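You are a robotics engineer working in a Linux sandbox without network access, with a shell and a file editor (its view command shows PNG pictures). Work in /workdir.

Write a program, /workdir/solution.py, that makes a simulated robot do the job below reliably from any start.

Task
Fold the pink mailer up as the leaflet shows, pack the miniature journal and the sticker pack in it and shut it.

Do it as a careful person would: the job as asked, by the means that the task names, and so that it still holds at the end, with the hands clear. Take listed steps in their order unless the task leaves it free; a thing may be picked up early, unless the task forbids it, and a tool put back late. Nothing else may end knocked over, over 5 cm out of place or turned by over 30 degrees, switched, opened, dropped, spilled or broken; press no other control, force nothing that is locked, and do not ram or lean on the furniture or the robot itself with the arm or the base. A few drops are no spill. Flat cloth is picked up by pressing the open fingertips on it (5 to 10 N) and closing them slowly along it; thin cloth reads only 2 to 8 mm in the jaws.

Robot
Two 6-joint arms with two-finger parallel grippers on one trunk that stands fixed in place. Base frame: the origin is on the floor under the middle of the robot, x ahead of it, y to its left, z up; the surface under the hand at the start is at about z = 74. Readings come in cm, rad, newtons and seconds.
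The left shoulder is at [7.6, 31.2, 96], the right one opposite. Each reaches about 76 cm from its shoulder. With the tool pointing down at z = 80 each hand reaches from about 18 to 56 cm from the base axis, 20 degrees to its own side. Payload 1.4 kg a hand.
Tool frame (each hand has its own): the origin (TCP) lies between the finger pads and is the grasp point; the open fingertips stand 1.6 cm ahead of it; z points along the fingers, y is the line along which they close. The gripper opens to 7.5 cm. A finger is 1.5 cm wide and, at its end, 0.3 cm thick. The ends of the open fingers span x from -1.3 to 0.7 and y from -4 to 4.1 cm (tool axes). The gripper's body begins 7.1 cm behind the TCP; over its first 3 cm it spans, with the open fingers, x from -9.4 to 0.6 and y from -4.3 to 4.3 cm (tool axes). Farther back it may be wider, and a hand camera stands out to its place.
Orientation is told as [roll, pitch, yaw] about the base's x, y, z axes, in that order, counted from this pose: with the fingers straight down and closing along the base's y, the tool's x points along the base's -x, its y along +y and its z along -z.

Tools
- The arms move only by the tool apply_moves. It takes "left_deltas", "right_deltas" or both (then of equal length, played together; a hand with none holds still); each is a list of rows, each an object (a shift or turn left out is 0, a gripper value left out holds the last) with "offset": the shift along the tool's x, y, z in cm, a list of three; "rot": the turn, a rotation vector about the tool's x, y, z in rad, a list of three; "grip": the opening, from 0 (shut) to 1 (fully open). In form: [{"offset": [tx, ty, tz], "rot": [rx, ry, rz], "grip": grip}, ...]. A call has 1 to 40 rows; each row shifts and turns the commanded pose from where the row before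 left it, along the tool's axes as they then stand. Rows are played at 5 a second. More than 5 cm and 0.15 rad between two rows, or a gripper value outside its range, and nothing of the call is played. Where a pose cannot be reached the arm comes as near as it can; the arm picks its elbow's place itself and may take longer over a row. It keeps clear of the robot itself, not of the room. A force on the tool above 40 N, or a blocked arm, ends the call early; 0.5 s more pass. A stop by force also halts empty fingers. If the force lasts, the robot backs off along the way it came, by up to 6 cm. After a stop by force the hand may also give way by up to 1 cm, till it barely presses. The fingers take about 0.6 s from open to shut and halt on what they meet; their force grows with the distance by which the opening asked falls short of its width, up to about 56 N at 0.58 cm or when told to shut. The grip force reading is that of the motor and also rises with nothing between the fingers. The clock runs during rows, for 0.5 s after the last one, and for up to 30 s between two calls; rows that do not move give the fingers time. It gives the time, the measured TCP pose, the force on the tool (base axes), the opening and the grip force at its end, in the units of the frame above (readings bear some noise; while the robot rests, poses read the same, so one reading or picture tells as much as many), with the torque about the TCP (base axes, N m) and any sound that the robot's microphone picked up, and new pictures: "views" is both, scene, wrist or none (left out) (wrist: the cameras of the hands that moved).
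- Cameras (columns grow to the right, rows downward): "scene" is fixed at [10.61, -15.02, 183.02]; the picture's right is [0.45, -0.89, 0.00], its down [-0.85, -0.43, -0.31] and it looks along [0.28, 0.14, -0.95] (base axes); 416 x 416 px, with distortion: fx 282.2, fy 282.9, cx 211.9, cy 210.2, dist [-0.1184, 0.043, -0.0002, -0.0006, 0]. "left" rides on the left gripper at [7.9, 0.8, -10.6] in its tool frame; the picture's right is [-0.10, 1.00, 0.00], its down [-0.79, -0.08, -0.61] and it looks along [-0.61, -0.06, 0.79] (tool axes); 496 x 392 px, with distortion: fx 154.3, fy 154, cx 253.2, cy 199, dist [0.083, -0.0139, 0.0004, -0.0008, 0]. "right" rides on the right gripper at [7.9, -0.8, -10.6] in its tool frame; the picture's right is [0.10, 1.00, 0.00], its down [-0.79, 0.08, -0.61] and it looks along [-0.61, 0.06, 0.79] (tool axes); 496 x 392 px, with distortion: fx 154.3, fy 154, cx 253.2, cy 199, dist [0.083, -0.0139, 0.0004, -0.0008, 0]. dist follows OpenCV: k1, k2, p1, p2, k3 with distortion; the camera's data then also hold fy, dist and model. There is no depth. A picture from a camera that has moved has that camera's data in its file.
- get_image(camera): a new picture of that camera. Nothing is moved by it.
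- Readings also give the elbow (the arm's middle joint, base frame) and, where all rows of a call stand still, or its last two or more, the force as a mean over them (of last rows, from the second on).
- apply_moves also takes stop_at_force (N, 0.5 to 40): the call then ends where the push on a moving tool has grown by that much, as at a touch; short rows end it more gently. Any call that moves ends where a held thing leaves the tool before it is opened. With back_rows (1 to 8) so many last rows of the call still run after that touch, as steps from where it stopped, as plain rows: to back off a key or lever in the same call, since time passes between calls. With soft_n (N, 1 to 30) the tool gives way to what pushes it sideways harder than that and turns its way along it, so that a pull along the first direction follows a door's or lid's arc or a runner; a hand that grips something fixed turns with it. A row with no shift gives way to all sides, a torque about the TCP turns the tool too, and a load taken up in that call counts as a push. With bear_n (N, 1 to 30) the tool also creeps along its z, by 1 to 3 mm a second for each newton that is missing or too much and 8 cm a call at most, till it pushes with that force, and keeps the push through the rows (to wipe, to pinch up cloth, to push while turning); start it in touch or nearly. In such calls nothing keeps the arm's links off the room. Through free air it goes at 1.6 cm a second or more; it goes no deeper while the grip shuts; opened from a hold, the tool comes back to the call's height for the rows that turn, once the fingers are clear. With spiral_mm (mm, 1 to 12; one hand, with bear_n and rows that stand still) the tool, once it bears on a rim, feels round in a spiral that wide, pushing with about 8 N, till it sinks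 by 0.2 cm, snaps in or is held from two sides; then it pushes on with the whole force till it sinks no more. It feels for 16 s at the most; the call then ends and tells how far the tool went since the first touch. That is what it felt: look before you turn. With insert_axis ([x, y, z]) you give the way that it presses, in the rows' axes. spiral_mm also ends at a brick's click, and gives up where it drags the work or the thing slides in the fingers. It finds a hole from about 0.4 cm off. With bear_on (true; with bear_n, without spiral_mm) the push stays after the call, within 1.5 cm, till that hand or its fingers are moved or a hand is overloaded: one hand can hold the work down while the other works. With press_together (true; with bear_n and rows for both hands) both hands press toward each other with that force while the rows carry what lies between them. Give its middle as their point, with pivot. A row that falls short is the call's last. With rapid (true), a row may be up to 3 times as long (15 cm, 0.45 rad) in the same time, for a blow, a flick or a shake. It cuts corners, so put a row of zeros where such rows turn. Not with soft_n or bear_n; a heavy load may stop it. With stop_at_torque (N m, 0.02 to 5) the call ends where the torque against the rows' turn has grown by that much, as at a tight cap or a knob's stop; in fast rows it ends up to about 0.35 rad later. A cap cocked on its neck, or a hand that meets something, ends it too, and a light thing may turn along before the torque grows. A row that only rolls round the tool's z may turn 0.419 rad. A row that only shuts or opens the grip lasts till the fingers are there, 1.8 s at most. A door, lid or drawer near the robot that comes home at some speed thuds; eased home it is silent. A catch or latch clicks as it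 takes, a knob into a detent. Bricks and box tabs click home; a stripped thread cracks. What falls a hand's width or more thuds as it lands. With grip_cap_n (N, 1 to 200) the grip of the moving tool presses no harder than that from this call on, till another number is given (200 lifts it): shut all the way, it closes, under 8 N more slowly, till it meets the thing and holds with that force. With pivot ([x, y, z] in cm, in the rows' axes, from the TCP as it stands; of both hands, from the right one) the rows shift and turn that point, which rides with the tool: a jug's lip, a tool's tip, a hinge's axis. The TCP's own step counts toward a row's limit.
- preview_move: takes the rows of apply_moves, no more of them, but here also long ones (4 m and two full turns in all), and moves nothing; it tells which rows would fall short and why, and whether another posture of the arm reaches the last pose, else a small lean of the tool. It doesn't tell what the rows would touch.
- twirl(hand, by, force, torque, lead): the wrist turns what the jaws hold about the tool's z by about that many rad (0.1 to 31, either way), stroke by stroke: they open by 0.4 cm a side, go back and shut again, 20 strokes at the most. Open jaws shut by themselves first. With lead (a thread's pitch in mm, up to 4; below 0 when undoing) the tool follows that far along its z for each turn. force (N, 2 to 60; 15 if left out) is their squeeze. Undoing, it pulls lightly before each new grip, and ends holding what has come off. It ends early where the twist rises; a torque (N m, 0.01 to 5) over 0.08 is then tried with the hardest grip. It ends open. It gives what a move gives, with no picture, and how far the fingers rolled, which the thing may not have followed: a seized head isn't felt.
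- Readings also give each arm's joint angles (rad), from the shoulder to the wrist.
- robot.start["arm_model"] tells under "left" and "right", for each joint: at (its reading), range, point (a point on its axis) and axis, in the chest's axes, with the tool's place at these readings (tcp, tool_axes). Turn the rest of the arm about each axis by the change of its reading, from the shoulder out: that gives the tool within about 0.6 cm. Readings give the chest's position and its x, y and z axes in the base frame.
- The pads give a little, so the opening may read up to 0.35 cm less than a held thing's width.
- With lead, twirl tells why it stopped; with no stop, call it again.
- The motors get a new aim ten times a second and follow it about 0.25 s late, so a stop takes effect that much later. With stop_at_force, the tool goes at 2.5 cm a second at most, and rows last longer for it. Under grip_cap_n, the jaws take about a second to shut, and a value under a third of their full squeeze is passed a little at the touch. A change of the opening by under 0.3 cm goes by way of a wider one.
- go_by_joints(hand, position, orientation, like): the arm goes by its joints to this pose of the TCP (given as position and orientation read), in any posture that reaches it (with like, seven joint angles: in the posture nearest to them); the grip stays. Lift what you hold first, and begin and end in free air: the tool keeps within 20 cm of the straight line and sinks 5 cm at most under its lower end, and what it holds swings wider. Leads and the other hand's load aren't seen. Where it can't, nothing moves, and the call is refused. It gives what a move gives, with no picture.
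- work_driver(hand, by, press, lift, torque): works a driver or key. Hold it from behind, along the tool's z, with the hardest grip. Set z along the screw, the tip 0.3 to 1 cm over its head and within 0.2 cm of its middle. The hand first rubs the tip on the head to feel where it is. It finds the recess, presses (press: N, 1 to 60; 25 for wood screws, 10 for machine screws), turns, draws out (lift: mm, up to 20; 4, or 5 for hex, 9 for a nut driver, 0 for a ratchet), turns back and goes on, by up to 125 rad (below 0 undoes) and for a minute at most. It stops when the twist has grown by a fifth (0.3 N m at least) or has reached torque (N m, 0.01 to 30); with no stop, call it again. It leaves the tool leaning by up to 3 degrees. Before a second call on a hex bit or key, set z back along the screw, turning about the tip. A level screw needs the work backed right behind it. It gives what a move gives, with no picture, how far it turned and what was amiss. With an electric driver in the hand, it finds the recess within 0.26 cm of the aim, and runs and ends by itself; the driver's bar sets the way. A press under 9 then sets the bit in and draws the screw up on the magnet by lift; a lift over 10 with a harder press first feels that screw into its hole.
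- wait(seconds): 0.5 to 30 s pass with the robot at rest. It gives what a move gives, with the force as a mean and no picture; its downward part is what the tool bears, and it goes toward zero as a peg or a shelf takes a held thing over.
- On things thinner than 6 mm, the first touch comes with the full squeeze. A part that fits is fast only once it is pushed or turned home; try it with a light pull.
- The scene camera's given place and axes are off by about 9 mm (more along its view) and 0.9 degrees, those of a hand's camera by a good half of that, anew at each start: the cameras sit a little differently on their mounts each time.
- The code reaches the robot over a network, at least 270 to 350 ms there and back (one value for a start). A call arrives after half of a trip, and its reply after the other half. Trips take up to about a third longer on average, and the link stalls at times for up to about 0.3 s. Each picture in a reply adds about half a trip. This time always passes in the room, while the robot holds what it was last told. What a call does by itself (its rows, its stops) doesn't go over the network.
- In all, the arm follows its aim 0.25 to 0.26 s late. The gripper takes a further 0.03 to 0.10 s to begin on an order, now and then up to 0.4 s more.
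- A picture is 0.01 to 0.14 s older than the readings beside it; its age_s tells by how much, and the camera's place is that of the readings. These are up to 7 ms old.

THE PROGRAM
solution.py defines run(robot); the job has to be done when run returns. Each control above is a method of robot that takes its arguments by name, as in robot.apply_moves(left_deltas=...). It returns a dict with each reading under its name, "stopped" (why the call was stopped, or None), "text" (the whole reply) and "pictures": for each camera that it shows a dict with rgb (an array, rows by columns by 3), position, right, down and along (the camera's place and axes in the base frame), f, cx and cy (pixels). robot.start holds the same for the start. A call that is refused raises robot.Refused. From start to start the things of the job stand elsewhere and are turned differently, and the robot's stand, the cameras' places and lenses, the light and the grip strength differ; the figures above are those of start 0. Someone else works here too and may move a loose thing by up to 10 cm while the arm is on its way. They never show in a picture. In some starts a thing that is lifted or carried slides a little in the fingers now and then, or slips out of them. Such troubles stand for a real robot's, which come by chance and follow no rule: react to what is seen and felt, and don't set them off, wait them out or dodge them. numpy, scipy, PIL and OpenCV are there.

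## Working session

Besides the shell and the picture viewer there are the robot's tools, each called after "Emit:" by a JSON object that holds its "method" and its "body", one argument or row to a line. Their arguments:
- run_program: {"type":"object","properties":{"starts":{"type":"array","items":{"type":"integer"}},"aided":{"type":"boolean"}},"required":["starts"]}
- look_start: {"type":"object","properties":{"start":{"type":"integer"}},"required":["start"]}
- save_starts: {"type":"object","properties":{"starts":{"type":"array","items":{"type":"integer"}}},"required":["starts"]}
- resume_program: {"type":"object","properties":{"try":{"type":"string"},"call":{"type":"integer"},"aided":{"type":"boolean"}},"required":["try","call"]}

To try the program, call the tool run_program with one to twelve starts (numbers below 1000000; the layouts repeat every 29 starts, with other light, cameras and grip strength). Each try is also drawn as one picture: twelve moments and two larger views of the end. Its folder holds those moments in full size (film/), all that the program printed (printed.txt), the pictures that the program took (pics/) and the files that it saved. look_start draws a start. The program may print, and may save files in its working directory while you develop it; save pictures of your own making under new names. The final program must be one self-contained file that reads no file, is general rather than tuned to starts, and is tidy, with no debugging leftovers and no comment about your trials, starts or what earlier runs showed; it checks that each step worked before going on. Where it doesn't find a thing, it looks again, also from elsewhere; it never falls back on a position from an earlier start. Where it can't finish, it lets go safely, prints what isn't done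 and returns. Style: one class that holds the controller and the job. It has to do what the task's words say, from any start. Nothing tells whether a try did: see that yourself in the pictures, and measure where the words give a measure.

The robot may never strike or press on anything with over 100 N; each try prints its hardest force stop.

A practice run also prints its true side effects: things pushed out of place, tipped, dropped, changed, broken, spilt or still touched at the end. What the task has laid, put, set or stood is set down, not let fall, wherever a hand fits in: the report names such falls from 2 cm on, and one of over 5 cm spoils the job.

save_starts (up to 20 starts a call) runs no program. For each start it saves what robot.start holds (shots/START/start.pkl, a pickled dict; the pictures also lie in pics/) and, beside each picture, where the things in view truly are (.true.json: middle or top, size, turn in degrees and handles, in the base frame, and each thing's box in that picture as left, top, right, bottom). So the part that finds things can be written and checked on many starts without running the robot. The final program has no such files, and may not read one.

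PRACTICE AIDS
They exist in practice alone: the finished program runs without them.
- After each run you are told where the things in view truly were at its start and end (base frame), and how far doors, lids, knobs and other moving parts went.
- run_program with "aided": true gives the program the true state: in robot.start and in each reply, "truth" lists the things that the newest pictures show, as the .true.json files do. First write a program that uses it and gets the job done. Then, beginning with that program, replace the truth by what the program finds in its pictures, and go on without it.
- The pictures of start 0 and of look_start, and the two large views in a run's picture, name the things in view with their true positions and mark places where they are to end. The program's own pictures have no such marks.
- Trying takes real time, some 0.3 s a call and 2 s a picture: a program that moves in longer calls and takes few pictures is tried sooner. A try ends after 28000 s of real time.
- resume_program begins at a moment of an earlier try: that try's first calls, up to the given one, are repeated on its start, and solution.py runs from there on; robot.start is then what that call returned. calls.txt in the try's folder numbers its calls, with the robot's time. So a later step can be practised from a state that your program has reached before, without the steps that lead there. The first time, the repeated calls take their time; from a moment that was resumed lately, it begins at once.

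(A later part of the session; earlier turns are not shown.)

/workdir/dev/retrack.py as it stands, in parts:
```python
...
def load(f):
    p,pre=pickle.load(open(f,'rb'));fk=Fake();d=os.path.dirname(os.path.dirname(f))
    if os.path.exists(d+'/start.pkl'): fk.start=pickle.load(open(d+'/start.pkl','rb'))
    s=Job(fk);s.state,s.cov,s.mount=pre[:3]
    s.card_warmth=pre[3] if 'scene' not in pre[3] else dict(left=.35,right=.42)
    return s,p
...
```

Emit:
{"method": "run_program", "body": {
  "starts": [1,3,5,22,11],
  "aided": true
}}

```text
start 1: the program ran to its end; ended at 1105 s after 439 calls; force stops 0; side effects: none; picture: runs/087_start1/film.png
truly, at the start (base frame, cm): pink mailer middle [37.6, -0.7, 74.1], turned -84.0 degrees; miniature journal middle [31.5, 42.5, 74.9], turned 28.0 degrees; pink mailer inside top [38.0, -0.7, 74.3], turned -84.0 degrees; sticker pack middle [26.7, -28.2, 74.8], turned 44.0 degrees; pink mailer right front ear middle [30.2, -13.7, 74.1], turned to -0.0 degrees (shut 90.0, open 0.0); pink mailer left inner wall middle [35.6, 18.5, 74.1], turned to 0.0 degrees (shut 90.0, open 0.0); pink mailer left wall top middle [35.9, 15.3, 74.1], turned to 0.0 degrees (shut 90.0, open 0.0); pink mailer left outer wall middle [36.2, 12.0, 74.1], turned to -0.0 degrees (shut 90.0, open 0.0); pink mailer right outer wall middle [38.9, -13.4, 74.1], turned to -0.0 degrees (shut 90.0, open 0.0); pink mailer right wall top middle [39.2, -16.7, 74.1], turned to 0.0 degrees (shut 90.0, open 0.0); pink mailer right inner wall middle [39.6, -19.9, 74.1], turned to 0.0 degrees (shut 90.0, open 0.0); pink mailer left front ear middle [27.6, 10.4, 74.1], turned to -0.0 degrees (shut 90.0, open 0.0); pink mailer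 left back ear middle [45.0, 12.2, 74.1], turned to 0.0 degrees (shut 90.0, open 0.0); pink mailer front wall middle [28.8, -1.6, 74.1], turned to 0.0 degrees (shut 90.0, open 0.0); pink mailer right back ear middle [47.5, -11.8, 74.1], turned to 0.0 degrees (shut 90.0, open 0.0); pink mailer left lid wing middle [54.0, 11.9, 74.1], turned to 0.0 degrees (shut 90.0, open 0.0)
truly, at the end (base frame, cm): pink mailer left wall top middle [36.0, 10.6, 80.1], turned to 80.5 degrees (shut 90.0, open 0.0); pink mailer left outer wall middle [36.0, 10.9, 77.1], turned to 89.6 degrees (shut 90.0, open 0.0); pink mailer right wall top middle [36.9, -8.5, 80.1], turned to 82.6 degrees (shut 90.0, open 0.0); pink mailer right inner wall middle [36.9, -8.1, 77.2], turned to 96.6 degrees (shut 90.0, open 0.0)
truly, parts that move: pink mailer right front ear turns from 90 (shut) to 0 (open) degrees: -0 at the start, -13.8 to 140.9 on the way, 89.5 at the end; pink mailer left inner wall turns from 90 (shut) to 0 (open) degrees: 0 at the start, 0 to 110.2 on the way, 98.7 at the end; pink mailer left wall top turns from 90 (shut) to 0 (open) degrees: 0 at the start, 0 to 90.7 on the way, 80.5 at the end; pink mailer left outer wall turns from 90 (shut) to 0 (open) degrees: -0 at the start, -0 to 90.4 on the way, 89.6 at the end; pink mailer right outer wall turns from 90 (shut) to 0 (open) degrees: -0 at the start, -0.1 to 90.5 on the way, 89.6 at the end; pink mailer right wall top turns from 90 (shut) to 0 (open) degrees: 0 at the start, 0 to 88.2 on the way, 82.6 at the end; pink mailer right inner wall turns from 90 (shut) to 0 (open) degrees: 0 at the start, 0 to 109.7 on the way, 96.6 at the end; pink mailer left front ear turns from 90 (shut) to 0 (open) degrees: -0 at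 the start, -13.8 to 138.7 on the way, 89.5 at the end
Trouble: the lid panel stands at only 85 degrees.

start 3: the program ran to its end; ended at 687 s after 332 calls; force stops 1, the hardest at 40 N; side effects: none; picture: runs/087_start3/film.png
truly, at the start (base frame, cm): pink mailer middle [48.2, -3.1, 74.1], turned -8.0 degrees; miniature journal middle [41.0, 36.3, 74.9], turned -58.0 degrees; pink mailer inside top [48.3, -2.7, 74.3], turned -8.0 degrees; sticker pack middle [58.6, -33.9, 74.8], turned -29.0 degrees; pink mailer left back ear middle [37.5, 7.3, 74.1], turned to 0.0 degrees (shut 90.0, open 0.0); pink mailer left lid wing middle [40.1, 15.9, 74.1], turned to 0.0 degrees (shut 90.0, open 0.0); pink mailer left inner wall middle [29.1, -0.3, 74.1], turned to -0.0 degrees (shut 90.0, open 0.0); pink mailer left wall top middle [32.3, -0.8, 74.1], turned to -0.0 degrees (shut 90.0, open 0.0); pink mailer left outer wall middle [35.6, -1.3, 74.1], turned to -0.0 degrees (shut 90.0, open 0.0); pink mailer lid middle [50.8, 14.2, 74.1], turned to -0.0 degrees (shut 90.0, open 0.0); pink mailer back wall middle [49.5, 5.6, 74.1], turned to -0.0 degrees (shut 90.0, open 0.0); pink mailer tuck flap middle [52.0, 22.5, 74.1], turned to -0.0 degrees (shut 90.0, open 0.0); pink mailer left front ear middle [35.0, -10.0, 74.1], turned to -0.0 degrees (shut 90.0, open 0.0); pink mailer front wall middle [46.9, -11.9, 74.1], turned to 0.0 degrees (shut 90.0, open 0.0); pink mailer right lid wing middle [61.6, 12.7, 74.1], turned to 0.0 degrees (shut 90.0, open 0.0); pink mailer right back ear middle [61.5, 3.7, 74.1], turned to 0.0 degrees (shut 90.0, open 0.0)
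truly, at the end (base frame, cm): pink mailer middle [39.1, 1.8, 74.1], turned -88.0 degrees; miniature journal middle [43.3, 43.4, 74.9], turned -91.0 degrees; pink mailer inside top [39.5, 1.8, 74.3], turned -88.0 degrees; sticker pack middle [42.1, -42.2, 74.8], turned -92.0 degrees; pink mailer left inner wall middle [38.5, 15.2, 82.2], turned to 3.7 degrees (shut 90.0, open 0.0); pink mailer left wall top middle [38.5, 15.5, 79.0], turned to 41.7 degrees (shut 90.0, open 0.0); pink mailer left front ear middle [29.9, 13.5, 74.2], turned to 0.0 degrees (shut 90.0, open 0.0); pink mailer left outer wall middle [38.6, 13.6, 76.4], turned to 49.3 degrees (shut 90.0, open 0.0); pink mailer right inner wall middle [39.9, -17.5, 74.2], turned to -0.0 degrees (shut 90.0, open 0.0); pink mailer right wall top middle [39.8, -14.3, 74.2], turned to 0.0 degrees (shut 90.0, open 0.0); pink mailer right front ear middle [30.9, -10.7, 74.2], turned to 0.4 degrees (shut 90.0, open 0.0); pink mailer left back ear middle [47.3, 14.3, 74.2], turned to 0.1 degrees (shut 90.0, open 0.0); pink mailer right outer wall middle [39.6, -11.0, 74.2], turned to 0.4 degrees (shut 90.0, open 0.0)
truly, parts that move: pink mailer left back ear turns from 90 (shut) to 0 (open) degrees: 0 at the start, 0 to 0.3 on the way, 0.1 at the end; pink mailer left lid wing turns from 90 (shut) to 0 (open) degrees: 0 at the start, 0 to 0.3 on the way, 0.2 at the end; pink mailer left inner wall turns from 90 (shut) to 0 (open) degrees: -0 at the start, -0.4 to 20 on the way, 3.7 at the end; pink mailer left wall top turns from 90 (shut) to 0 (open) degrees: -0 at the start, -0 to 81.8 on the way, 41.7 at the end; pink mailer left outer wall turns from 90 (shut) to 0 (open) degrees: -0 at the start, -0.1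 to 89.5 on the way, 49.3 at the end; pink mailer lid turns from 90 (shut) to 0 (open) degrees: -0 at the start, -0 to 0.1 on the way, 0 at the end; pink mailer back wall turns from 90 (shut) to 0 (open) degrees: -0 at the start, -0 to -0 on the way, 0 at the end; pink mailer tuck flap turns from 90 (shut) to 0 (open) degrees: -0 at the start, -0 to -0 on the way, 0 at the end
Trouble: a move ended early (stopped in row 13 (right hand): the force on the tool passed its limit at 40 N (the readings are from after the stop); the commanded pose is now the measured one).
Trouble: the blank's edge could not be lifted off the table.
Trouble: the blank's edge could not be lifted off the table.
Trouble: the blank's edge could not be lifted off the table.

start 5: the program ran to its end; ended at 1019 s after 398 calls; force stops 1, the hardest at 40 N; side effects: none; picture: runs/087_start5/film.png
truly, at the start (base frame, cm): pink mailer middle [46.8, 11.4, 74.1], turned -126.0 degrees; miniature journal middle [48.4, 36.7, 74.9], turned 79.0 degrees; pink mailer inside top [47.2, 11.2, 74.3], turned -126.0 degrees; sticker pack middle [68.3, -16.5, 74.8], turned 175.0 degrees; pink mailer left front ear middle [46.8, 26.3, 74.1], turned to -0.0 degrees (shut 90.0, open 0.0); pink mailer right inner wall middle [35.6, -4.3, 74.1], turned to 0.0 degrees (shut 90.0, open 0.0); pink mailer front wall middle [39.7, 16.6, 74.1], turned to 0.0 degrees (shut 90.0, open 0.0)
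truly, at the end (base frame, cm): pink mailer middle [40.7, 1.0, 74.1], turned -92.0 degrees; miniature journal middle [46.4, 43.6, 74.9], turned 90.0 degrees; pink mailer inside top [41.1, 1.0, 74.3], turned -92.0 degrees; sticker pack middle [46.0, -42.2, 74.8], turned 89.0 degrees; pink mailer left inner wall middle [41.4, 17.0, 78.1], turned to 25.5 degrees (shut 90.0, open 0.0); pink mailer right inner wall middle [39.9, -18.3, 74.2], turned to -0.0 degrees (shut 90.0, open 0.0); pink mailer left wall top middle [41.4, 16.9, 74.9], turned to 60.7 degrees (shut 90.0, open 0.0); pink mailer right wall top middle [40.0, -15.0, 74.2], turned to 0.7 degrees (shut 90.0, open 0.0); pink mailer left front ear middle [37.5, 11.1, 77.2], turned to 79.7 degrees (shut 90.0, open 0.0); pink mailer left outer wall middle [41.3, 13.8, 74.4], turned to 4.3 degrees (shut 90.0, open 0.0); pink mailer right outer wall middle [40.2, -11.8, 74.2], turned to 0.0 degrees (shut 90.0, open 0.0); pink mailer left lid wing middle [49.5, 11.5, 85.7], turned to 12.9 degrees (shut 90.0, open 0.0); pink mailer left back ear middle [45.2, 10.4, 77.5], turned to 88.8 degrees (shut 90.0, open 0.0); pink mailer right lid wing middle [49.0, -10.2, 85.6], turned to 0.1 degrees (shut 90.0, open 0.0); pink mailer right back ear middle [46.8, -11.3, 76.9], turned to -0.6 degrees (shut 90.0, open 0.0)
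truly, parts that move: pink mailer left front ear turns from 90 (shut) to 0 (open) degrees: -0 at the start, -16.6 to 138.9 on the way, 79.7 at the end; pink mailer right inner wall turns from 90 (shut) to 0 (open) degrees: 0 at the start, 0 to 0 on the way, -0 at the end; pink mailer front wall turns from 90 (shut) to 0 (open) degrees: 0 at the start, -0.1 to 142.4 on the way, 84.3 at the end; pink mailer left outer wall turns from 90 (shut) to 0 (open) degrees: -0 at the start, -0.4 to 23.4 on the way, 4.3 at the end; pink mailer left wall top turns from 90 (shut) to 0 (open) degrees: 0 at the start, 0 to 153.8 on the way, 60.7 at the end; pink mailer left inner wall turns from 90 (shut) to 0 (open) degrees: 0 at the start, 0 to 65.1 on the way, 25.5 at the end; pink mailer right front ear turns from 90 (shut) to 0 (open) degrees: -0 at the start, -16.6 to 1.1 on the way, -4.3 at the end; pink mailer right wall top turns from 90 (shut) to 0 (open) degrees: 0 at the start, 0 to 1.3 on the way, 0.7 at the end
Trouble: the left wall did not roll over.
Trouble: a move ended early (stopped in row 5 (left hand): the force on the tool passed its limit at 40 N (the readings are from after the stop); the commanded pose is now the measured one).
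Trouble: the left wall did not roll over.
Trouble: the left wall did not roll over.

start 22: the program ran to its end; ended at 1030 s after 396 calls; force stops 0; side effects: none; picture: runs/087_start22/film.png
truly, at the start (base frame, cm): pink mailer middle [35.2, -16.9, 74.1], turned -53.0 degrees; miniature journal middle [39.7, 18.7, 74.9], turned -74.0 degrees; pink mailer inside top [35.5, -16.6, 74.3], turned -53.0 degrees; sticker pack middle [28.0, -37.6, 74.8], turned -175.0 degrees; pink mailer left wall top middle [25.6, -4.0, 74.1], turned to 0.0 degrees (shut 90.0, open 0.0); pink mailer left inner wall middle [23.7, -1.4, 74.1], turned to 0.0 degrees (shut 90.0, open 0.0); pink mailer left outer wall middle [27.6, -6.6, 74.1], turned to -0.0 degrees (shut 90.0, open 0.0); pink mailer left back ear middle [35.0, -2.0, 74.1], turned to 0.0 degrees (shut 90.0, open 0.0); pink mailer left front ear middle [21.0, -12.4, 74.1], turned to -0.0 degrees (shut 90.0, open 0.0); pink mailer front wall middle [28.1, -22.2, 74.1], turned to 0.0 degrees (shut 90.0, open 0.0); pink mailer left lid wing middle [42.9, 2.4, 74.1], turned to 0.0 degrees (shut 90.0, open 0.0); pink mailer right front ear middle [35.4, -31.8, 74.1], turned to -0.0 degrees (shut 90.0, open 0.0); pink mailer back wall middle [42.3, -11.6, 74.1], turned to -0.0 degrees (shut 90.0, open 0.0); pink mailer right outer wall middle [42.8, -27.2, 74.1], turned to -0.0 degrees (shut 90.0, open 0.0); pink mailer right wall top middle [44.8, -29.8, 74.1], turned to 0.0 degrees (shut 90.0, open 0.0); pink mailer lid middle [49.3, -6.4, 74.1], turned to -0.0 degrees (shut 90.0, open 0.0)
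truly, at the end (base frame, cm): pink mailer middle [39.0, -0.6, 74.1], turned -91.0 degrees; miniature journal middle [42.4, 43.4, 74.9], turned -88.0 degrees; pink mailer inside top [39.4, -0.6, 74.3], turned -91.0 degrees; sticker pack middle [41.6, -42.3, 74.8], turned -90.0 degrees; pink mailer right inner wall middle [38.8, -19.9, 74.3], turned to -0.1 degrees (shut 90.0, open 0.0); pink mailer left inner wall middle [39.2, 14.0, 77.9], turned to 28.2 degrees (shut 90.0, open 0.0); pink mailer right front ear middle [32.6, -12.7, 77.0], turned to -0.3 degrees (shut 90.0, open 0.0); pink mailer right wall top middle [38.8, -16.7, 74.2], turned to 0.7 degrees (shut 90.0, open 0.0); pink mailer left wall top middle [39.2, 15.1, 75.0], turned to 80.7 degrees (shut 90.0, open 0.0); pink mailer left front ear middle [35.5, 9.3, 77.2], turned to 80.2 degrees (shut 90.0, open 0.0); pink mailer right outer wall middle [38.8, -13.4, 74.2], turned to 0.4 degrees (shut 90.0, open 0.0); pink mailer left outer wall middle [39.2, 12.2, 74.4], turned to 4.4 degrees (shut 90.0, open 0.0); pink mailer right lid wing middle [47.1, -11.6, 85.7], turned to 0.1 degrees (shut 90.0, open 0.0); pink mailer left lid wing middle [46.9, 10.1, 85.8], turned to 13.4 degrees (shut 90.0, open 0.0); pink mailer right back ear middle [45.3, -12.8, 76.9], turned to -0.6 degrees (shut 90.0, open 0.0); pink mailer left back ear middle [43.0, 8.8, 77.4], turned to 90.5 degrees (shut 90.0, open 0.0)
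truly, parts that move: pink mailer left wall top turns from 90 (shut) to 0 (open) degrees: 0 at the start, 0 to 157.2 on the way, 80.7 at the end; pink mailer left inner wall turns from 90 (shut) to 0 (open) degrees: 0 at the start, 0 to 59.6 on the way, 28.2 at the end; pink mailer left outer wall turns from 90 (shut) to 0 (open) degrees: -0 at the start, -0 to 22.9 on the way, 4.4 at the end; pink mailer left back ear turns from 90 (shut) to 0 (open) degrees: 0 at the start, -10.4 to 163.8 on the way, 90.5 at the end; pink mailer left front ear turns from 90 (shut) to 0 (open) degrees: -0 at the start, -13.4 to 137.4 on the way, 80.2 at the end; pink mailer front wall turns from 90 (shut) to 0 (open) degrees: 0 at the start, 0 to 141.2 on the way, 83.7 at the end; pink mailer left lid wing turns from 90 (shut) to 0 (open) degrees: 0 at the start, 0 to 28.5 on the way, 13.4 at the end; pink mailer right front ear turns from 90 (shut) to 0 (open) degrees: -0 at the start, -13.4 to 0.8 on the way, -0.3 at the end
Trouble: the left wall did not roll over.
Trouble: the left wall did not roll over.
Trouble: the left wall did not roll over.
Trouble: the left wall did not roll over.

start 11: the program ran to its end; ended at 825 s after 347 calls; force stops 2, the hardest at 40 N; side effects: none; picture: runs/087_start11/film.png
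truly, at the start (base frame, cm): pink mailer middle [45.0, -7.3, 74.1], turned -102.0 degrees; miniature journal middle [50.0, 31.7, 74.9], turned 38.0 degrees; pink mailer inside top [45.4, -7.4, 74.3], turned -102.0 degrees; sticker pack middle [60.8, -34.4, 74.8], turned 35.0 degrees; pink mailer right inner wall middle [40.8, -26.2, 74.1], turned to 0.0 degrees (shut 90.0, open 0.0); pink mailer right wall top middle [41.5, -23.0, 74.1], turned to 0.0 degrees (shut 90.0, open 0.0); pink mailer right front ear middle [33.8, -17.3, 74.1], turned to -0.0 degrees (shut 90.0, open 0.0); pink mailer right outer wall middle [42.2, -19.8, 74.1], turned to -0.0 degrees (shut 90.0, open 0.0); pink mailer right back ear middle [50.9, -21.0, 74.1], turned to 0.0 degrees (shut 90.0, open 0.0)
truly, at the end (base frame, cm): pink mailer middle [39.5, 0.3, 74.1], turned -92.0 degrees; miniature journal middle [42.0, 44.1, 74.9], turned 91.0 degrees; pink mailer inside top [39.9, 0.3, 74.3], turned -92.0 degrees; sticker pack middle [42.8, -41.4, 74.8], turned 90.0 degrees; pink mailer right inner wall middle [38.8, -19.0, 74.2], turned to 0.0 degrees (shut 90.0, open 0.0); pink mailer right wall top middle [38.9, -15.8, 74.2], turned to 0.7 degrees (shut 90.0, open 0.0); pink mailer left wall top middle [40.0, 15.3, 77.2], turned to 78.3 degrees (shut 90.0, open 0.0); pink mailer right outer wall middle [39.0, -12.5, 74.2], turned to 0.1 degrees (shut 90.0, open 0.0); pink mailer left inner wall middle [39.9, 12.6, 76.2], turned to 101.6 degrees (shut 90.0, open 0.0); pink mailer right lid wing middle [47.3, -10.9, 85.7], turned to 0.3 degrees (shut 90.0, open 0.0); pink mailer left outer wall middle [39.9, 12.8, 75.5], turned to 27.3 degrees (shut 90.0, open 0.0); pink mailer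 left front ear middle [36.3, 9.7, 77.1], turned to 94.5 degrees (shut 90.0, open 0.0); pink mailer right back ear middle [45.6, -12.0, 76.9], turned to -0.7 degrees (shut 90.0, open 0.0); pink mailer left lid wing middle [47.7, 10.8, 85.7], turned to 11.7 degrees (shut 90.0, open 0.0); pink mailer left back ear middle [43.8, 9.5, 77.5], turned to 93.3 degrees (shut 90.0, open 0.0)
truly, parts that move: pink mailer right inner wall turns from 90 (shut) to 0 (open) degrees: 0 at the start, 0 to 0.1 on the way, 0 at the end; pink mailer right wall top turns from 90 (shut) to 0 (open) degrees: 0 at the start, 0 to 1.1 on the way, 0.7 at the end; pink mailer right front ear turns from 90 (shut) to 0 (open) degrees: -0 at the start, -14.2 to 0.7 on the way, -0.3 at the end; pink mailer right outer wall turns from 90 (shut) to 0 (open) degrees: -0 at the start, -0.1 to 3.7 on the way, 0.1 at the end; pink mailer right back ear turns from 90 (shut) to 0 (open) degrees: 0 at the start, -10 to 0.6 on the way, -0.7 at the end; pink mailer left inner wall turns from 90 (shut) to 0 (open) degrees: 0 at the start, 0 to 110.2 on the way, 101.6 at the end; pink mailer left front ear turns from 90 (shut) to 0 (open) degrees: -0 at the start, -14.2 to 138.1 on the way, 94.5 at the end; pink mailer front wall turns from 90 (shut) to 0 (open) degrees: 0 at the start, 0 to 141.6 on the way, 86 at the end
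Trouble: a move ended early (stopped in row 1 (left hand): the force on the tool passed its limit at 40 N (the readings are from after the stop); the commanded pose is now the measured one).
Trouble: a move ended early (stopped in row 2 (left hand): the arm was blocked; the commanded pose is now the measured one).
Trouble: a move ended early (stopped in row 2 (left hand): the force on the tool passed its limit at 40 N (the readings are from after the stop); the commanded pose is now the measured one).
Trouble: the left wall did not roll over.
```

```bash
cd /workdir; dev/S "TROUBLE|EXC|END|BADLOOK|CK (sideR|shut)" 200
```

```text
== 087_start1
[277] CK sideR t 689.4 real 595 M(38.6 1.0 0.1 -89.0 0.0) J(42.4 46.8 0.9 -89.0 0.0) P(42.2 -42.0 0.8 90.0 0.0) Lt=80 Li=99 Lw=13 Rt=83 Ri=96
[406] TROUBLE the lid panel stands at only 85 degrees ['shut_lid:811', 'check:743']
[437] CK shut t 1093.5 real 939 M(36.4 1.1 0.1 -87.0 0.0) J(37.6 4.7 1.2 -89.0 0.0) P(37.2 -2.6 1.1 95.0 0.0) lid=91 Lt=80 Li=99 Lw=96 Rt=83 Rw=96
[439] END t 1104.9 real 944 07:19:34
== 087_start11
[229] TROUBLE a move ended early (stopped in row 1 (left hand): the force on the tool passed its limit at 40 N (the readings are from after the stop); the commanded pose is now the measured one) ['bui
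[251] BADLOOK {'back': 81.1}
[265] TROUBLE a move ended early (stopped in row 2 (left hand): the arm was blocked; the commanded pose is now the measured one) ['build_side:674', 'seat_tabs:619']
[300] TROUBLE a move ended early (stopped in row 2 (left hand): the force on the tool passed its limit at 40 N (the readings are from after the stop); the commanded pose is now the measured one) ['bui
[337] TROUBLE the left wall did not roll over ['build_side:674', 'seat_tabs:622']
[345] EXC AssertionError('sideL') ['exp:3', 'go:64']
[347] END t 825.2 real 691 07:15:34
== 087_start22
[238] TROUBLE the left wall did not roll over ['build_side:674', 'seat_tabs:622']
[285] TROUBLE the left wall did not roll over ['build_side:674', 'seat_tabs:622']
[335] TROUBLE the left wall did not roll over ['build_side:674', 'seat_tabs:622']
[386] TROUBLE the left wall did not roll over ['build_side:674', 'seat_tabs:622']
[394] EXC AssertionError('sideL') ['exp:3', 'go:64']
[396] END t 1029.9 real 973 07:20:03
== 087_start3
[161] TROUBLE a move ended early (stopped in row 13 (right hand): the force on the tool passed its limit at 40 N (the readings are from after the stop); the commanded pose is now the measured one) ['s
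[217] TROUBLE the blank's edge could not be lifted off the table ['start_walls:465', 'pinch_side:424']
[270] TROUBLE the blank's edge could not be lifted off the table ['start_walls:465', 'pinch_side:424']
[323] TROUBLE the blank's edge could not be lifted off the table ['start_walls:465', 'pinch_side:424']
[330] EXC AssertionError('start') ['exp:3', 'go:64']
[332] END t 686.5 real 552 07:13:02
== 087_start5
[250] TROUBLE the left wall did not roll over ['build_side:674', 'seat_tabs:622']
[291] TROUBLE a move ended early (stopped in row 5 (left hand): the force on the tool passed its limit at 40 N (the readings are from after the stop); the commanded pose is now the measured one) ['bui
[337] TROUBLE the left wall did not roll over ['build_side:674', 'seat_tabs:622']
[388] TROUBLE the left wall did not roll over ['build_side:674', 'seat_tabs:622']
[396] EXC AssertionError('sideL') ['exp:3', 'go:64']
[398] END t 1018.5 real 945 07:19:36
```

```bash
cd /workdir; for n in 1 5 22 11; do echo == $n; grep -E "scoop_side:(399|400)|roll_side|TROUBLE|CK back" runs/087_start$n/log.txt | sed '/TROUBLE/q' | sed -E 's/ w0.00\/[0-9.]+//; s/ [JP]\([^)]*\)//g; s/ \. / /' | head -12 | cut -c1-130; done; echo == 3; sed -n '/CK cal/,/TROUBLE/p' runs/087_start3/log.txt | sed -E 's/ w0.00\/[0-9.]+//; s/ [JP]\([^)]*\)//g; s/ \. / /'| cut -c1-130 | head -30
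```

```text
== 1
[123] scoop_side:399 L(-15.7 -0.2 6.1) e(1.3 -0.2 0.2) f(5 1 -4) w6.04/1.6 | Lt=42 Li=23
[182] CK back t 435.3 real 315 M(38.5 3.7 0.2 -87.0 0.0) Lt=18 Li=8 Lw=14
[209] roll_side:604 L(-23.3 -1.7 0.6) | 
[210] roll_side:605 L(-19.5 -1.4 1.4) | Lo=3 Lt=22
[211] roll_side:609 L(-18.0 -1.3 4.3) | Lo=15 Lt=28 Li=13
[212] roll_side:609 L(-15.0 -1.4 7.8) | Lfe=85 Lo=41 Lt=34
[213] roll_side:609 L(-12.0 -1.4 8.4) w3.45/0.1 | Lfe=88 Lo=69
[214] roll_side:609 L(-9.7 -1.4 8.2) w5.34/0.2 | Lo=87 Lt=30
[215] roll_side:609 L(-7.7 -1.5 3.6) e(0.3 0.0 0.1) f(-0 0 -3) w4.60/0.6 | Lo=90 Lt=81 Li=46
[216] roll_side:609 L(-8.8 -1.3 2.4) e(0.0 0.2 0.4) f(1 1 -4) w2.50/1.1 | Lbe=90 Lt=88 Li=72
[255] roll_side:603 L(-10.2 -0.4 2.2) e(-0.4 -0.4 -0.4) w0.85/56.7 | M(38.1 0.6 0.8 -90.0 4.0)
[256] roll_side:604 R(23.6 -1.3 0.6) | Lt=79
== 5
[154] scoop_side:399 L(-15.3 -0.1 6.3) e(1.7 -0.1 0.4) f(5 0 -4) w5.98/1.5 | Lt=44 Li=25
[213] CK back t 497.6 real 364 M(42.5 1.9 0.2 -93.0 0.0) Lfe=-4 Lt=18 Li=8 Lw=13 Rfe=-5
[240] roll_side:604 L(-23.4 -1.8 0.5) | 
[241] roll_side:605 L(-19.5 -1.3 1.3) | Lo=3 Lt=22
[242] roll_side:609 L(-18.0 -1.2 4.0) e(-0.2 0.3 -0.3) | Lo=12 Lt=32 Li=14
[243] roll_side:609 L(-15.4 -1.1 7.4) e(-0.5 0.4 -0.4) f(2 -0 0) | Lo=23 Lt=55 Li=21
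[244] roll_side:609 L(-12.4 -1.4 7.9) f(2 0 -1) w3.50/0.9 | Lfe=82 Lt=84
[245] roll_side:609 L(-9.9 -1.4 7.8) w5.38/0.2 | Lo=17 Lt=106 Li=18
[246] roll_side:609 L(-8.3 -1.5 3.4) f(0 -0 -2) w4.58/0.1 | Lfe=96 Lo=4 Lt=139
[247] roll_side:609 L(-8.8 -1.5 2.2) f(0 1 -3) w2.48/0.1 | Lfe=103 Lo=1 Lt=150
[250] TROUBLE the left wall did not roll over ['build_side:674', 'seat_tabs:622']
== 22
[136] scoop_side:399 L(-13.6 0.6 5.9) e(3.4 0.6 0.1) w5.97/0.0 | 
[141] scoop_side:399 L(-15.1 0.2 6.2) e(1.9 -0.3 0.3) f(4 1 -3) w6.00/1.0 | Lt=51 Li=19
[200] CK back t 480.2 real 361 M(38.6 0.6 0.2 -88.0 0.0) Lt=23 Li=3 Lw=14
[228] roll_side:604 L(-23.5 -1.7 0.6) | 
[229] roll_side:605 L(-19.5 -1.4 1.5) | Lo=3 Lt=28
[230] roll_side:609 L(-17.9 -1.4 4.3) | Lo=14 Lt=38 Li=7
[231] roll_side:609 L(-15.2 -1.3 7.6) f(2 -0 0) | Lo=23 Lt=63 Li=13
[232] roll_side:609 L(-12.3 -1.6 8.0) f(2 0 -1) w3.42/0.4 | Lo=19 Lt=91
[233] roll_side:609 L(-10.0 -1.6 8.0) f(2 1 -1) w5.34/0.4 | Lo=16 Lt=110
[234] roll_side:609 L(-8.3 -1.6 3.3) f(0 -0 -2) w4.64/0.1 | Lfe=94 Lo=3 Lt=145
[235] roll_side:609 L(-8.9 -1.6 2.2) f(0 1 -3) w2.52/0.1 | Lfe=103 Lbe=102 Lt=156
[238] TROUBLE the left wall did not roll over ['build_side:674', 'seat_tabs:622']
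== 11
[132] scoop_side:399 L(-15.6 -0.2 6.2) e(1.4 -0.2 0.3) f(5 1 -4) w6.02/1.6 | Lt=34 Li=33
[191] CK back t 444.6 real 313 M(38.6 1.7 0.2 -91.0 0.0) Lt=13 Li=13 Lw=13
[218] roll_side:604 L(-23.3 -1.9 0.6) e(0.2 -0.4 0.1) | 
[219] roll_side:605 L(-19.5 -1.6 1.4) | Lo=3 Lt=17 Li=16
[220] roll_side:609 L(-18.0 -1.4 4.2) | Lo=15 Lt=23 Li=20
[221] roll_side:609 L(-15.1 -1.2 7.8) f(2 0 -1) | Lfe=85 Lo=38 Lt=29 Li=26
[222] roll_side:609 L(-12.0 -1.3 8.4) f(2 1 -2) w3.50/0.1 | Lfe=88 Lo=68 Lt=26 Li=23
[223] roll_side:609 L(-9.7 -1.4 8.2) f(1 0 -2) w5.29/0.0 | Lo=86 Lt=23
[224] roll_side:609 L(-7.7 -1.4 3.6) f(-0 0 -2) w4.62/0.6 | Lbe=93 Lo=90 Lt=83 Li=45
[225] roll_side:609 L(-8.7 -1.3 2.4) e(0.1 0.2 0.3) f(0 1 -3) w2.49/1.0 | Lbe=89 Lt=90 Li=70
[229] TROUBLE a move ended early (stopped in row 1 (left hand): the force on the tool passed its limit at 40 N (the readings are f
== 3
[145] CK cal t 296.8 real 212 M(39.0 1.3 0.2 -88.0 0.0)
[146] pinch_side:415 L(-24.9 -0.2 6.9) w6.02/0.0 R(2.9 -0.1 9.0) | 
[147] press:384 R(2.1 -0.5 1.6) e(0.1 -0.5 -0.2) | 
[148] press:385 R(2.4 -0.7 0.3) e(0.4 -0.7 -0.1) f(-4 1 -16) | 
[149] scoop_side:396 L(-19.9 -0.1 2.4) w6.02/0.1 | 
[150] scoop_side:397 L(-19.9 -0.3 0.6) e(-0.0 -0.3 0.0) f(-0 0 -2) w6.02/0.3 | 
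[151] scoop_side:398 L(-19.0 -0.2 0.7) f(6 0 -2) w6.05/2.6 | 
[152] scoop_side:399 L(-13.7 0.6 5.9) e(3.3 0.6 0.0) w6.02/0.0 | 
[153] scoop_side:401 L(-20.8 0.4 6.2) e(0.2 0.4 -0.0) w6.02/0.0 | 
[154] scoop_side:396 L(-20.0 0.4 2.5) w6.02/0.1 | 
[155] scoop_side:397 L(-20.0 0.3 0.7) f(0 0 -2) w6.02/0.1 | 
[156] scoop_side:398 L(-19.0 0.3 0.8) f(6 0 -2) w6.09/2.7 | 
[157] scoop_side:399 L(-15.1 0.5 6.0) e(1.9 0.0 0.1) f(4 0 -2) w6.05/1.3 | Lt=49 Li=20
[158] scoop_side:401 L(-21.0 0.4 6.3) w6.02/0.1 | Lt=21 Li=6
[159] pinch_side:419 L(-24.3 2.3 6.1) w2.97/0.0 | 
[160] TEXT stopped in row 13 (right hand): the force on the tool passed its limit at 40 N (the readings are from after the stop); 
[161] pinch_side:420 L(-19.2 2.2 3.7) w0.21/49.6 | Lo=5 Lt=25
[161] TROUBLE a move ended early (stopped in row 13 (right hand): the force on the tool passed its limit at 40 N (the readings are
```

```bash
cd /workdir; cat > dev/FF <<'E'
#!/usr/bin/env python3
"FF prefix least: force readings over a limit, by caller"
import pickle,sys,glob,re,numpy as np
for r in sorted(glob.glob(f'/workdir/runs/{sys.argv[1]}*')):
    L=open(r+'/log.txt').read();who={int(a):b for a,b in re.findall(r'^\[(\d+)\] \. (\w+)',L,re.M)};C=pickle.load(open(r+'/calls.pkl','rb'));n0=int(re.findall(r'^\[(\d+)\] END',L,re.M)[0])-len(C);best={}
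    for i,(n,k,o) in enumerate(C):
        for h in('left','right'):
            f=o.get(h+'_contact_force')
            if f and np.linalg.norm(f)>best.get((who.get(i+1+n0),h[0]),(float(sys.argv[2]),))[0]: best[who.get(i+1+n0),h[0]]=np.linalg.norm(f),i+1+n0
    print(r[14:],' '.join(f'{k[0]}/{k[1]}[{v[1]}]={v[0]:.0f}' for k,v in best.items()))
E
chmod +x dev/FF; dev/FF 087 24; python3 - <<'E'
import pickle
C=pickle.load(open('/workdir/runs/087_start3/calls.pkl','rb'))
for i in range(146,162): o=C[i][2];print(i+1,o['time'],o.get('right_contact_force'),o.get('right_torque'),o['right_position'],o['right_joint angles'][3:6])
E
sed -n '/^\[225\]/,/TROUBLE/p' runs/087_start11/log.txt | cut -c1-150
```

```text
087_start1 crank_front/r[131]=25 dwell/r[177]=28 press/r[171]=29 fold_front/r[156]=28 rise/r[164]=28 fold_back/r[174]=29
087_start11 press/r[180]=28 fold_front/r[165]=28 dwell/r[186]=27 rise/r[173]=26 fold_back/r[183]=29 roll_side/l[296]=37 seat_tabs/l[298]=32
087_start22 crank_front/r[149]=25 dwell/r[195]=29 start_back/r[153]=24 press/r[189]=32 fold_front/r[173]=28 rise/r[182]=27 fold_back/r[193]=30
087_start3 scoop_side/r[154]=24
087_start5 press/r[202]=31 scoop_side/r[151]=25 fold_front/r[187]=28 dwell/r[208]=29 rise/r[195]=27 fold_back/r[207]=30
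147 303.1 [-0.1, -1.0, 3.5] [0.01, 0.1, 0.09] [38.86, -1.44, 76.58] [1.681, 0.363, 1.005]
148 305.1 [-2.7, -5.6, 22.7] [-0.05, -0.12, 0.0] [38.69, -1.6, 75.33] [1.682, 0.346, 1.016]
149 306.9 [-2.1, -5.2, 21.7] [-0.03, -0.13, 0.02] [38.69, -1.6, 75.33] [1.682, 0.344, 1.016]
150 308.5 [-1.2, -5.6, 22.3] [-0.06, -0.1, 0.02] [38.7, -1.6, 75.32] [1.682, 0.344, 1.014]
151 310.4 [-2.0, -5.6, 23.1] [0.0, -0.23, 0.02] [38.7, -1.6, 75.32] [1.682, 0.344, 1.014]
152 313.2 [-2.7, -6.1, 22.5] [0.03, -0.25, 0.01] [38.69, -1.59, 75.32] [1.682, 0.344, 1.012]
153 315.0 [-1.7, -5.8, 22.7] [-0.01, -0.23, 0.05] [38.69, -1.59, 75.32] [1.682, 0.344, 1.012]
154 316.6 [-1.4, -6.4, 23.1] [-0.03, -0.18, -0.04] [38.69, -1.59, 75.32] [1.682, 0.342, 1.011]
155 318.3 [-2.1, -5.6, 22.6] [0.0, -0.12, 0.0] [38.7, -1.58, 75.32] [1.682, 0.342, 1.011]
156 320.1 [-1.6, -5.6, 23.1] [0.0, -0.22, -0.01] [38.7, -1.59, 75.32] [1.682, 0.342, 1.011]
157 322.9 [-1.2, -4.8, 21.7] [-0.04, -0.15, 0.03] [38.7, -1.58, 75.32] [1.682, 0.342, 1.009]
158 324.8 [-1.2, -6.4, 22.2] [0.04, -0.2, 0.02] [38.7, -1.57, 75.32] [1.682, 0.342, 1.009]
159 328.7 [-2.0, -6.0, 21.4] [-0.03, -0.18, -0.02] [38.7, -1.57, 75.32] [1.682, 0.342, 1.009]
160 332.2 [1.7, 0.3, 0.2] [0.14, 0.04, -0.02] [39.02, -1.03, 75.9] [1.681, 0.323, 0.983]
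161 333.2 [1.8, 0.4, 0.3] [-0.02, 0.01, -0.01] [39.04, -1.02, 75.93] [1.681, 0.323, 0.981]
162 334.2 [-0.3, -0.5, 0.5] [-0.01, -0.02, -0.01] [39.04, -1.01, 75.93] [1.679, 0.323, 0.981]
[225] . roll_side:609 L(-8.7 -1.3 2.4) e(0.1 0.2 0.3) f(0 1 -3) w2.49/1.0 | Lbe=89 Lt=90 Li=70
[226] . seat_tabs:617 L(-8.7 2.5 1.6) e(0.3 -0.8 -0.1) f(-0 5 -3) w2.83/1.6 | 
[227] . seat_tabs:619 L(-8.9 2.4 1.5) e(0.6 -0.9 -0.2) f(-1 3 -14) w1.88/28.4 | M(38.9 0.2 0.1 -90.0 0.0) Lt=77 Li=91
[228] TEXT stopped in row 1 (left hand): the force on the tool passed its limit at 40 N (the readings are from after the stop); the commanded pose is 
[229] . seat_tabs:620 L(-9.1 2.5 1.8) w0.84/44.1 | Lt=70 Li=110
[229] TROUBLE a move ended early (stopped in row 1 (left hand): the force on the tool passed its limit at 40 N (the readings are from after the stop);
```

```bash
cd /workdir; cat > dev/R <<'E'
#!/usr/bin/env bash
# R run from to [drop]
sed -n "/$2/,/$3/p" /workdir/runs/$1/log.txt | sed "1!{/$3/q}" | grep -Ev " (rise|away|inspect):[0-9]+ [LR]\(|${4:-^$}" | sed -E "s/ (Lbe|Lfe|Lo|Lt|Li|Rbe|Rfe|Ro|Rt|Ri)=[0-9]+~0//g; s/ (Lbe|Lfe|Lo|Rbe|Rfe|Ro)=(8[6-9]|9[0-4])\b//g; /CK/s/ real.*//; s/ w0.00\/[0-9.]+//g; s/ \| $//; s/ \. / /; s/-0\b([^.])/0\1/g" | cut -c1-${W:-150}
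E
chmod +x dev/R; dev/R 087_start1 "CK sideR" TROUBLE "dwell|leave_tuck|hold_tuck|hold_front|carry|lies_inside|seek_item:[0-9]+ [LR]|let_go"
```

```text
[277] CK sideR t 689.4
[278] pack:306 R(25.0 -3.0 14.0)
[280] item seek_item:205 280 j ('(42.1 46.8 90.0)', 0.31) (42.4 46.8 91.0)
[281] pick:254 L(-45.8 4.0 6.3) w7.50/0.1
[282] item pick:255 282 j ('(41.5 47.0 90.0)', 0.25) (42.4 46.8 91.0)
[283] pick:263 L(-45.9 3.3 3.4) w7.50/0.0
[284] pick:265 L(-45.9 3.3 0.8) w7.50/0.1
[285] pick:266 L(-46.0 3.4 0.7) w5.36/21.8
[288] pack:310 L(-3.2 0.4 8.0) w5.36/22.1 | J(39.7 4.1 8.2 -88.0 1.0)
[289] pack:311 L(-3.4 0.1 2.9) e(-0.3 -0.4 -0.4) w5.36/22.1 | J(39.5 4.3 3.2 -88.0 1.0)
[290] settle:368 L(-3.1 0.5 3.1) w5.36/21.6 | J(39.8 4.0 3.4 -88.0 0.0)
[291] pack:313 L(-3.1 0.5 0.9) f(0 1 -2) w5.36/21.2 | J(39.8 4.0 1.2 -89.0 0.0)
[292] release:277 L(-3.2 0.5 0.8) w6.15/0.1
[296] CK packJ t 733.5
[297] pack:306 L(-24.9 -3.0 14.0) |
[299] item seek_item:205 299 s ('(42.5 -42.1 88.4)', 0.06) (42.2 -42.0 90.0)
[300] pick:254 R(43.1 3.6 6.4) w7.49/0.0
[301] item pick:255 301 s ('(42.2 -42.2 89.9)', 0.1) (42.2 -42.0 90.0)
[302] pick:263 R(43.1 3.1 3.2) w7.49/0.0
[303] pick:265 R(43.1 3.1 0.6) w7.49/0.0
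[304] pick:266 R(43.2 3.3 0.6) w4.88/22.3
[307] pack:310 R(3.4 0.5 8.0) w4.82/22.7 | P(39.2 -2.3 7.6 90.0 1.0)
[308] pack:311 R(3.4 0.3 3.2) w4.82/22.1 | P(39.0 -2.4 2.7 90.0 0.0)
[309] settle:368 R(3.3 0.5 3.2) w4.82/22.3
[310] pack:313 R(3.1 0.7 1.6) e(-0.2 0.1 0.9) f(-1 3 -5) w4.82/22.5 | P(39.4 -2.1 1.1 91.0 1.0)
[311] release:277 R(3.2 0.9 1.2) e(-0.1 0.3 0.5) f(-1 1 -2) w5.62/0.0
[315] CK packP t 773.5
[318] track inspect:735 l 0.95 (38.8 1.0 0.0 -89.0) F=93~0 B=83~0 lid=3~1 Lw=14~1 Rw=1~1
[318] track inspect:735 r 0.96 (38.8 0.9 0.0 -89.0) F=93~0 B=83~0 lid=3~1 Lw=14~1 Rw=1~1
[324] settle:368 L(-4.7 -5.8 2.7) w0.21/56.9
[325] settle:368 L(-4.8 -5.7 2.7) f(0 0 -2) w0.21/56.8
[326] settle:368 L(-4.7 -5.8 2.7) f(0 0 -2) w0.21/56.4
[327] settle:368 L(-4.7 -5.8 2.7) f(0 0 -2) w0.21/56.7
[330] track inspect:735 r 0.93 (39.1 -0.3 0.0 -90.3) F=94~1 B=83~0 lid=2~1 Lw=14~1 Rw=1~1
[335] fold_tuck:713 R(5.8 7.7 17.2) f(-2 4 -1) w0.20/56.8 | lid=-15 tuck=100
[337] fold_tuck:715 R(5.9 6.0 19.4) f(-1 2 -2) w0.20/57.0 | lid=-2 tuck=56
[340] fold_tuck:717 L(-17.9 -7.1 10.1)
[345] track inspect:735 l 0.96 (39.2 -0.0 0.0 -91.2) F=94~1 B=85~1 lid=-2~2 tuck=58~15 Lw=14~1 Rw=1~1
[345] track inspect:735 r 0.93 (39.2 -0.2 0.0 -91.3) F=94~0 B=84~1 lid=-1~1 tuck=58~15 Lw=14~1 Rw=1~1
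[345] CK tuck t 837.6
[350] steady_lid:727 R(6.2 3.2 19.0) e(0.4 -0.2 -0.2) f(-3 3 -8) w0.20/57.1 | M(37.9 -0.2 0.2 -91.0 0.0) J(39.0 3.2 1.2 -92.0 0.0) P(38.4 -3.8 1.1 91.
[352] track inspect:735 l 0.96 (38.2 0.1 0.0 -90.9) F=94~0 B=85~1 lid=2~2 tuck=58~4 Lw=14~1 Rw=1~1
[353] fold_wing:762 L(-19.9 -0.1 13.9)
[354] fold_wing:763 L(-12.7 9.5 12.9)
[355] fold_wing:766 L(-11.8 3.9 13.0) f(1 -2 -1) | Lw=48
[356] fold_wing:766 L(-9.0 2.3 12.8) e(0.2 -0.3 0.0) f(2 1 0) | F=90 B=84 Lw=91
[357] fold_wing:766 L(-4.8 5.1 12.8) f(1 3 -1) | Lw=161
[359] fold_wing:768 L(-19.8 0.1 14.1) | Lw=96
[364] track inspect:735 l 0.98 (38.3 -0.2 0.0 -90.7) F=94~0 B=84~1 lid=-1~3 tuck=58~15 Lw=88~30 Rw=1~1
[364] track inspect:735 r 0.96 (38.2 -0.4 0.0 -91.3) F=94~0 B=84~1 lid=0~1 tuck=58~15 Lw=88~30 Rw=1~1
[364] CK wingL t 890.9
[369] steady_lid:727 L(-5.8 3.0 19.1) e(-0.0 -0.3 -0.1) f(2 4 -8) w0.20/57.0 | M(37.6 0.1 0.2 -91.0 0.0) J(38.7 3.4 1.2 -92.0 0.0) P(38.1 -3.5 1.1 91.
[371] track inspect:735 r 0.96 (38.0 -0.2 0.0 -90.9) F=94~0 B=86~1 lid=2~2 tuck=58~4 Lw=88~30 Rw=1~1
[372] fold_wing:762 R(20.0 -0.1 13.7)
[373] fold_wing:763 R(12.8 9.2 12.9)
[374] fold_wing:766 R(12.0 4.3 13.0) f(-1 -3 -1) | B=84 Rw=43
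[375] fold_wing:766 R(9.1 2.4 12.8) f(-3 1 -1) | Rw=93
[376] fold_wing:766 R(5.0 5.4 12.9) f(-2 3 -1) | M(37.7 0.4 0.2 -89.0 0.0) J(38.7 3.8 1.2 -90.0 0.0) P(38.2 -3.2 1.1 93.0 0.0) F=90 Rw=162
[378] fold_wing:768 R(19.9 0.1 14.2) | Rw=97
[383] track inspect:735 l 0.97 (38.0 0.6 0.0 -88.9) F=94~0 B=85~1 lid=-1~2 tuck=58~15 Lw=88~30 Rw=88~30
[383] track inspect:735 r 0.94 (38.0 0.3 0.0 -88.6) F=94~0 B=84~1 lid=0~2 tuck=58~15 Lw=88~30 Rw=88~30
[383] CK wingR t 943.7
[384] shut_lid:793 L(-3.5 8.4 4.1) | B=84
[385] shut_lid:794 L(-3.5 7.3 4.1) | F=90
[386] shut_lid:797 R(17.0 1.0 22.1) w5.04/0.0 | tuck=58
[387] shut_lid:798 R(-3.1 7.9 24.3) w4.50/0.0
[388] shut_lid:799 R(-2.9 7.5 20.6) w4.50/0.1
[389] shut_lid:802 R(-2.9 5.7 19.2) e(0.1 -0.4 -0.3) f(0 -1 -3) w4.39/0.1 L(-3.5 6.9 4.1) | lid=7 tuck=82
[390] shut_lid:802 R(-2.9 3.4 18.0) f(0 0 -4) w4.08/0.2 L(-3.5 6.6 4.1) | B=87 lid=12 tuck=93
[391] shut_lid:802 R(-2.9 0.8 16.5) e(0.1 0.5 0.8) f(-1 2 -6) w3.72/0.0 L(-3.4 6.4 4.1) | B=91 lid=21 tuck=103
[392] shut_lid:802 R(-2.9 -0.8 14.2) e(0.1 0.8 1.1) f(-1 3 -6) w3.61/0.6 L(-3.3 6.3 4.0) f(-1 -2 0) | lid=29 tuck=118
[393] shut_lid:802 R(-3.0 -1.5 12.2) e(0.0 1.2 1.3) f(-1 2 -4) w3.63/1.8 L(-3.3 6.4 4.1) f(-1 -3 0) | lid=39 tuck=127
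[394] shut_lid:802 R(-3.1 -2.1 10.5) e(-0.1 1.5 1.7) f(0 1 -4) w4.10/4.3 L(-3.3 6.3 4.1) f(-1 -3 0) | lid=46
[395] shut_lid:804 R(-3.1 -3.7 9.8) e(-0.1 0.5 0.7) f(-1 -1 -4) w3.74/3.6 | M(37.3 0.4 0.1 -89.0 0.0) J(38.3 3.9 1.2 -90.0 0.0) P(37.9 -3.3 1.1 93.0 0
[396] TEXT stopped in row 5 (right hand): the held thing left the tool; the commanded pose is now the measured one
[397] shut_lid:804 R(-3.2 -4.0 9.7) e(-0.2 0.8 0.5) f(1 -2 -1) w3.69/0.5 | lid=65 tuck=104
[398] shut_lid:804 R(-3.0 -4.8 7.7) e(-0.0 0.3 -0.1) f(1 -2 0) w3.69/0.6 | M(37.0 0.4 0.1 -89.0 0.0) P(37.6 -3.3 1.1 93.0 0.0) lid=81 tuck=98
[399] shut_lid:804 R(-2.9 -4.8 6.3) e(0.1 0.4 -0.2) f(1 -1 -4) w3.69/0.0 | lid=91 tuck=89
[400] shut_lid:805 L(-20.9 4.0 9.2)
[403] shut_lid:808 R(16.2 -3.1 12.1) f(0 -1 2)
[406] track inspect:735 l 0.93 (37.2 0.5 0.0 -88.8) F=93~0 B=88~1 lid=87~1 tuck=80~3 Lw=88~30 Rw=88~30
[406] track inspect:735 r 0.96 (37.2 0.2 0.0 -88.5) F=93~0 B=88~1 lid=85~1 tuck=81~2 Lw=88~30 Rw=88~30
[406] TROUBLE the lid panel stands at only 85 degrees ['shut_lid:811', 'check:743']
```

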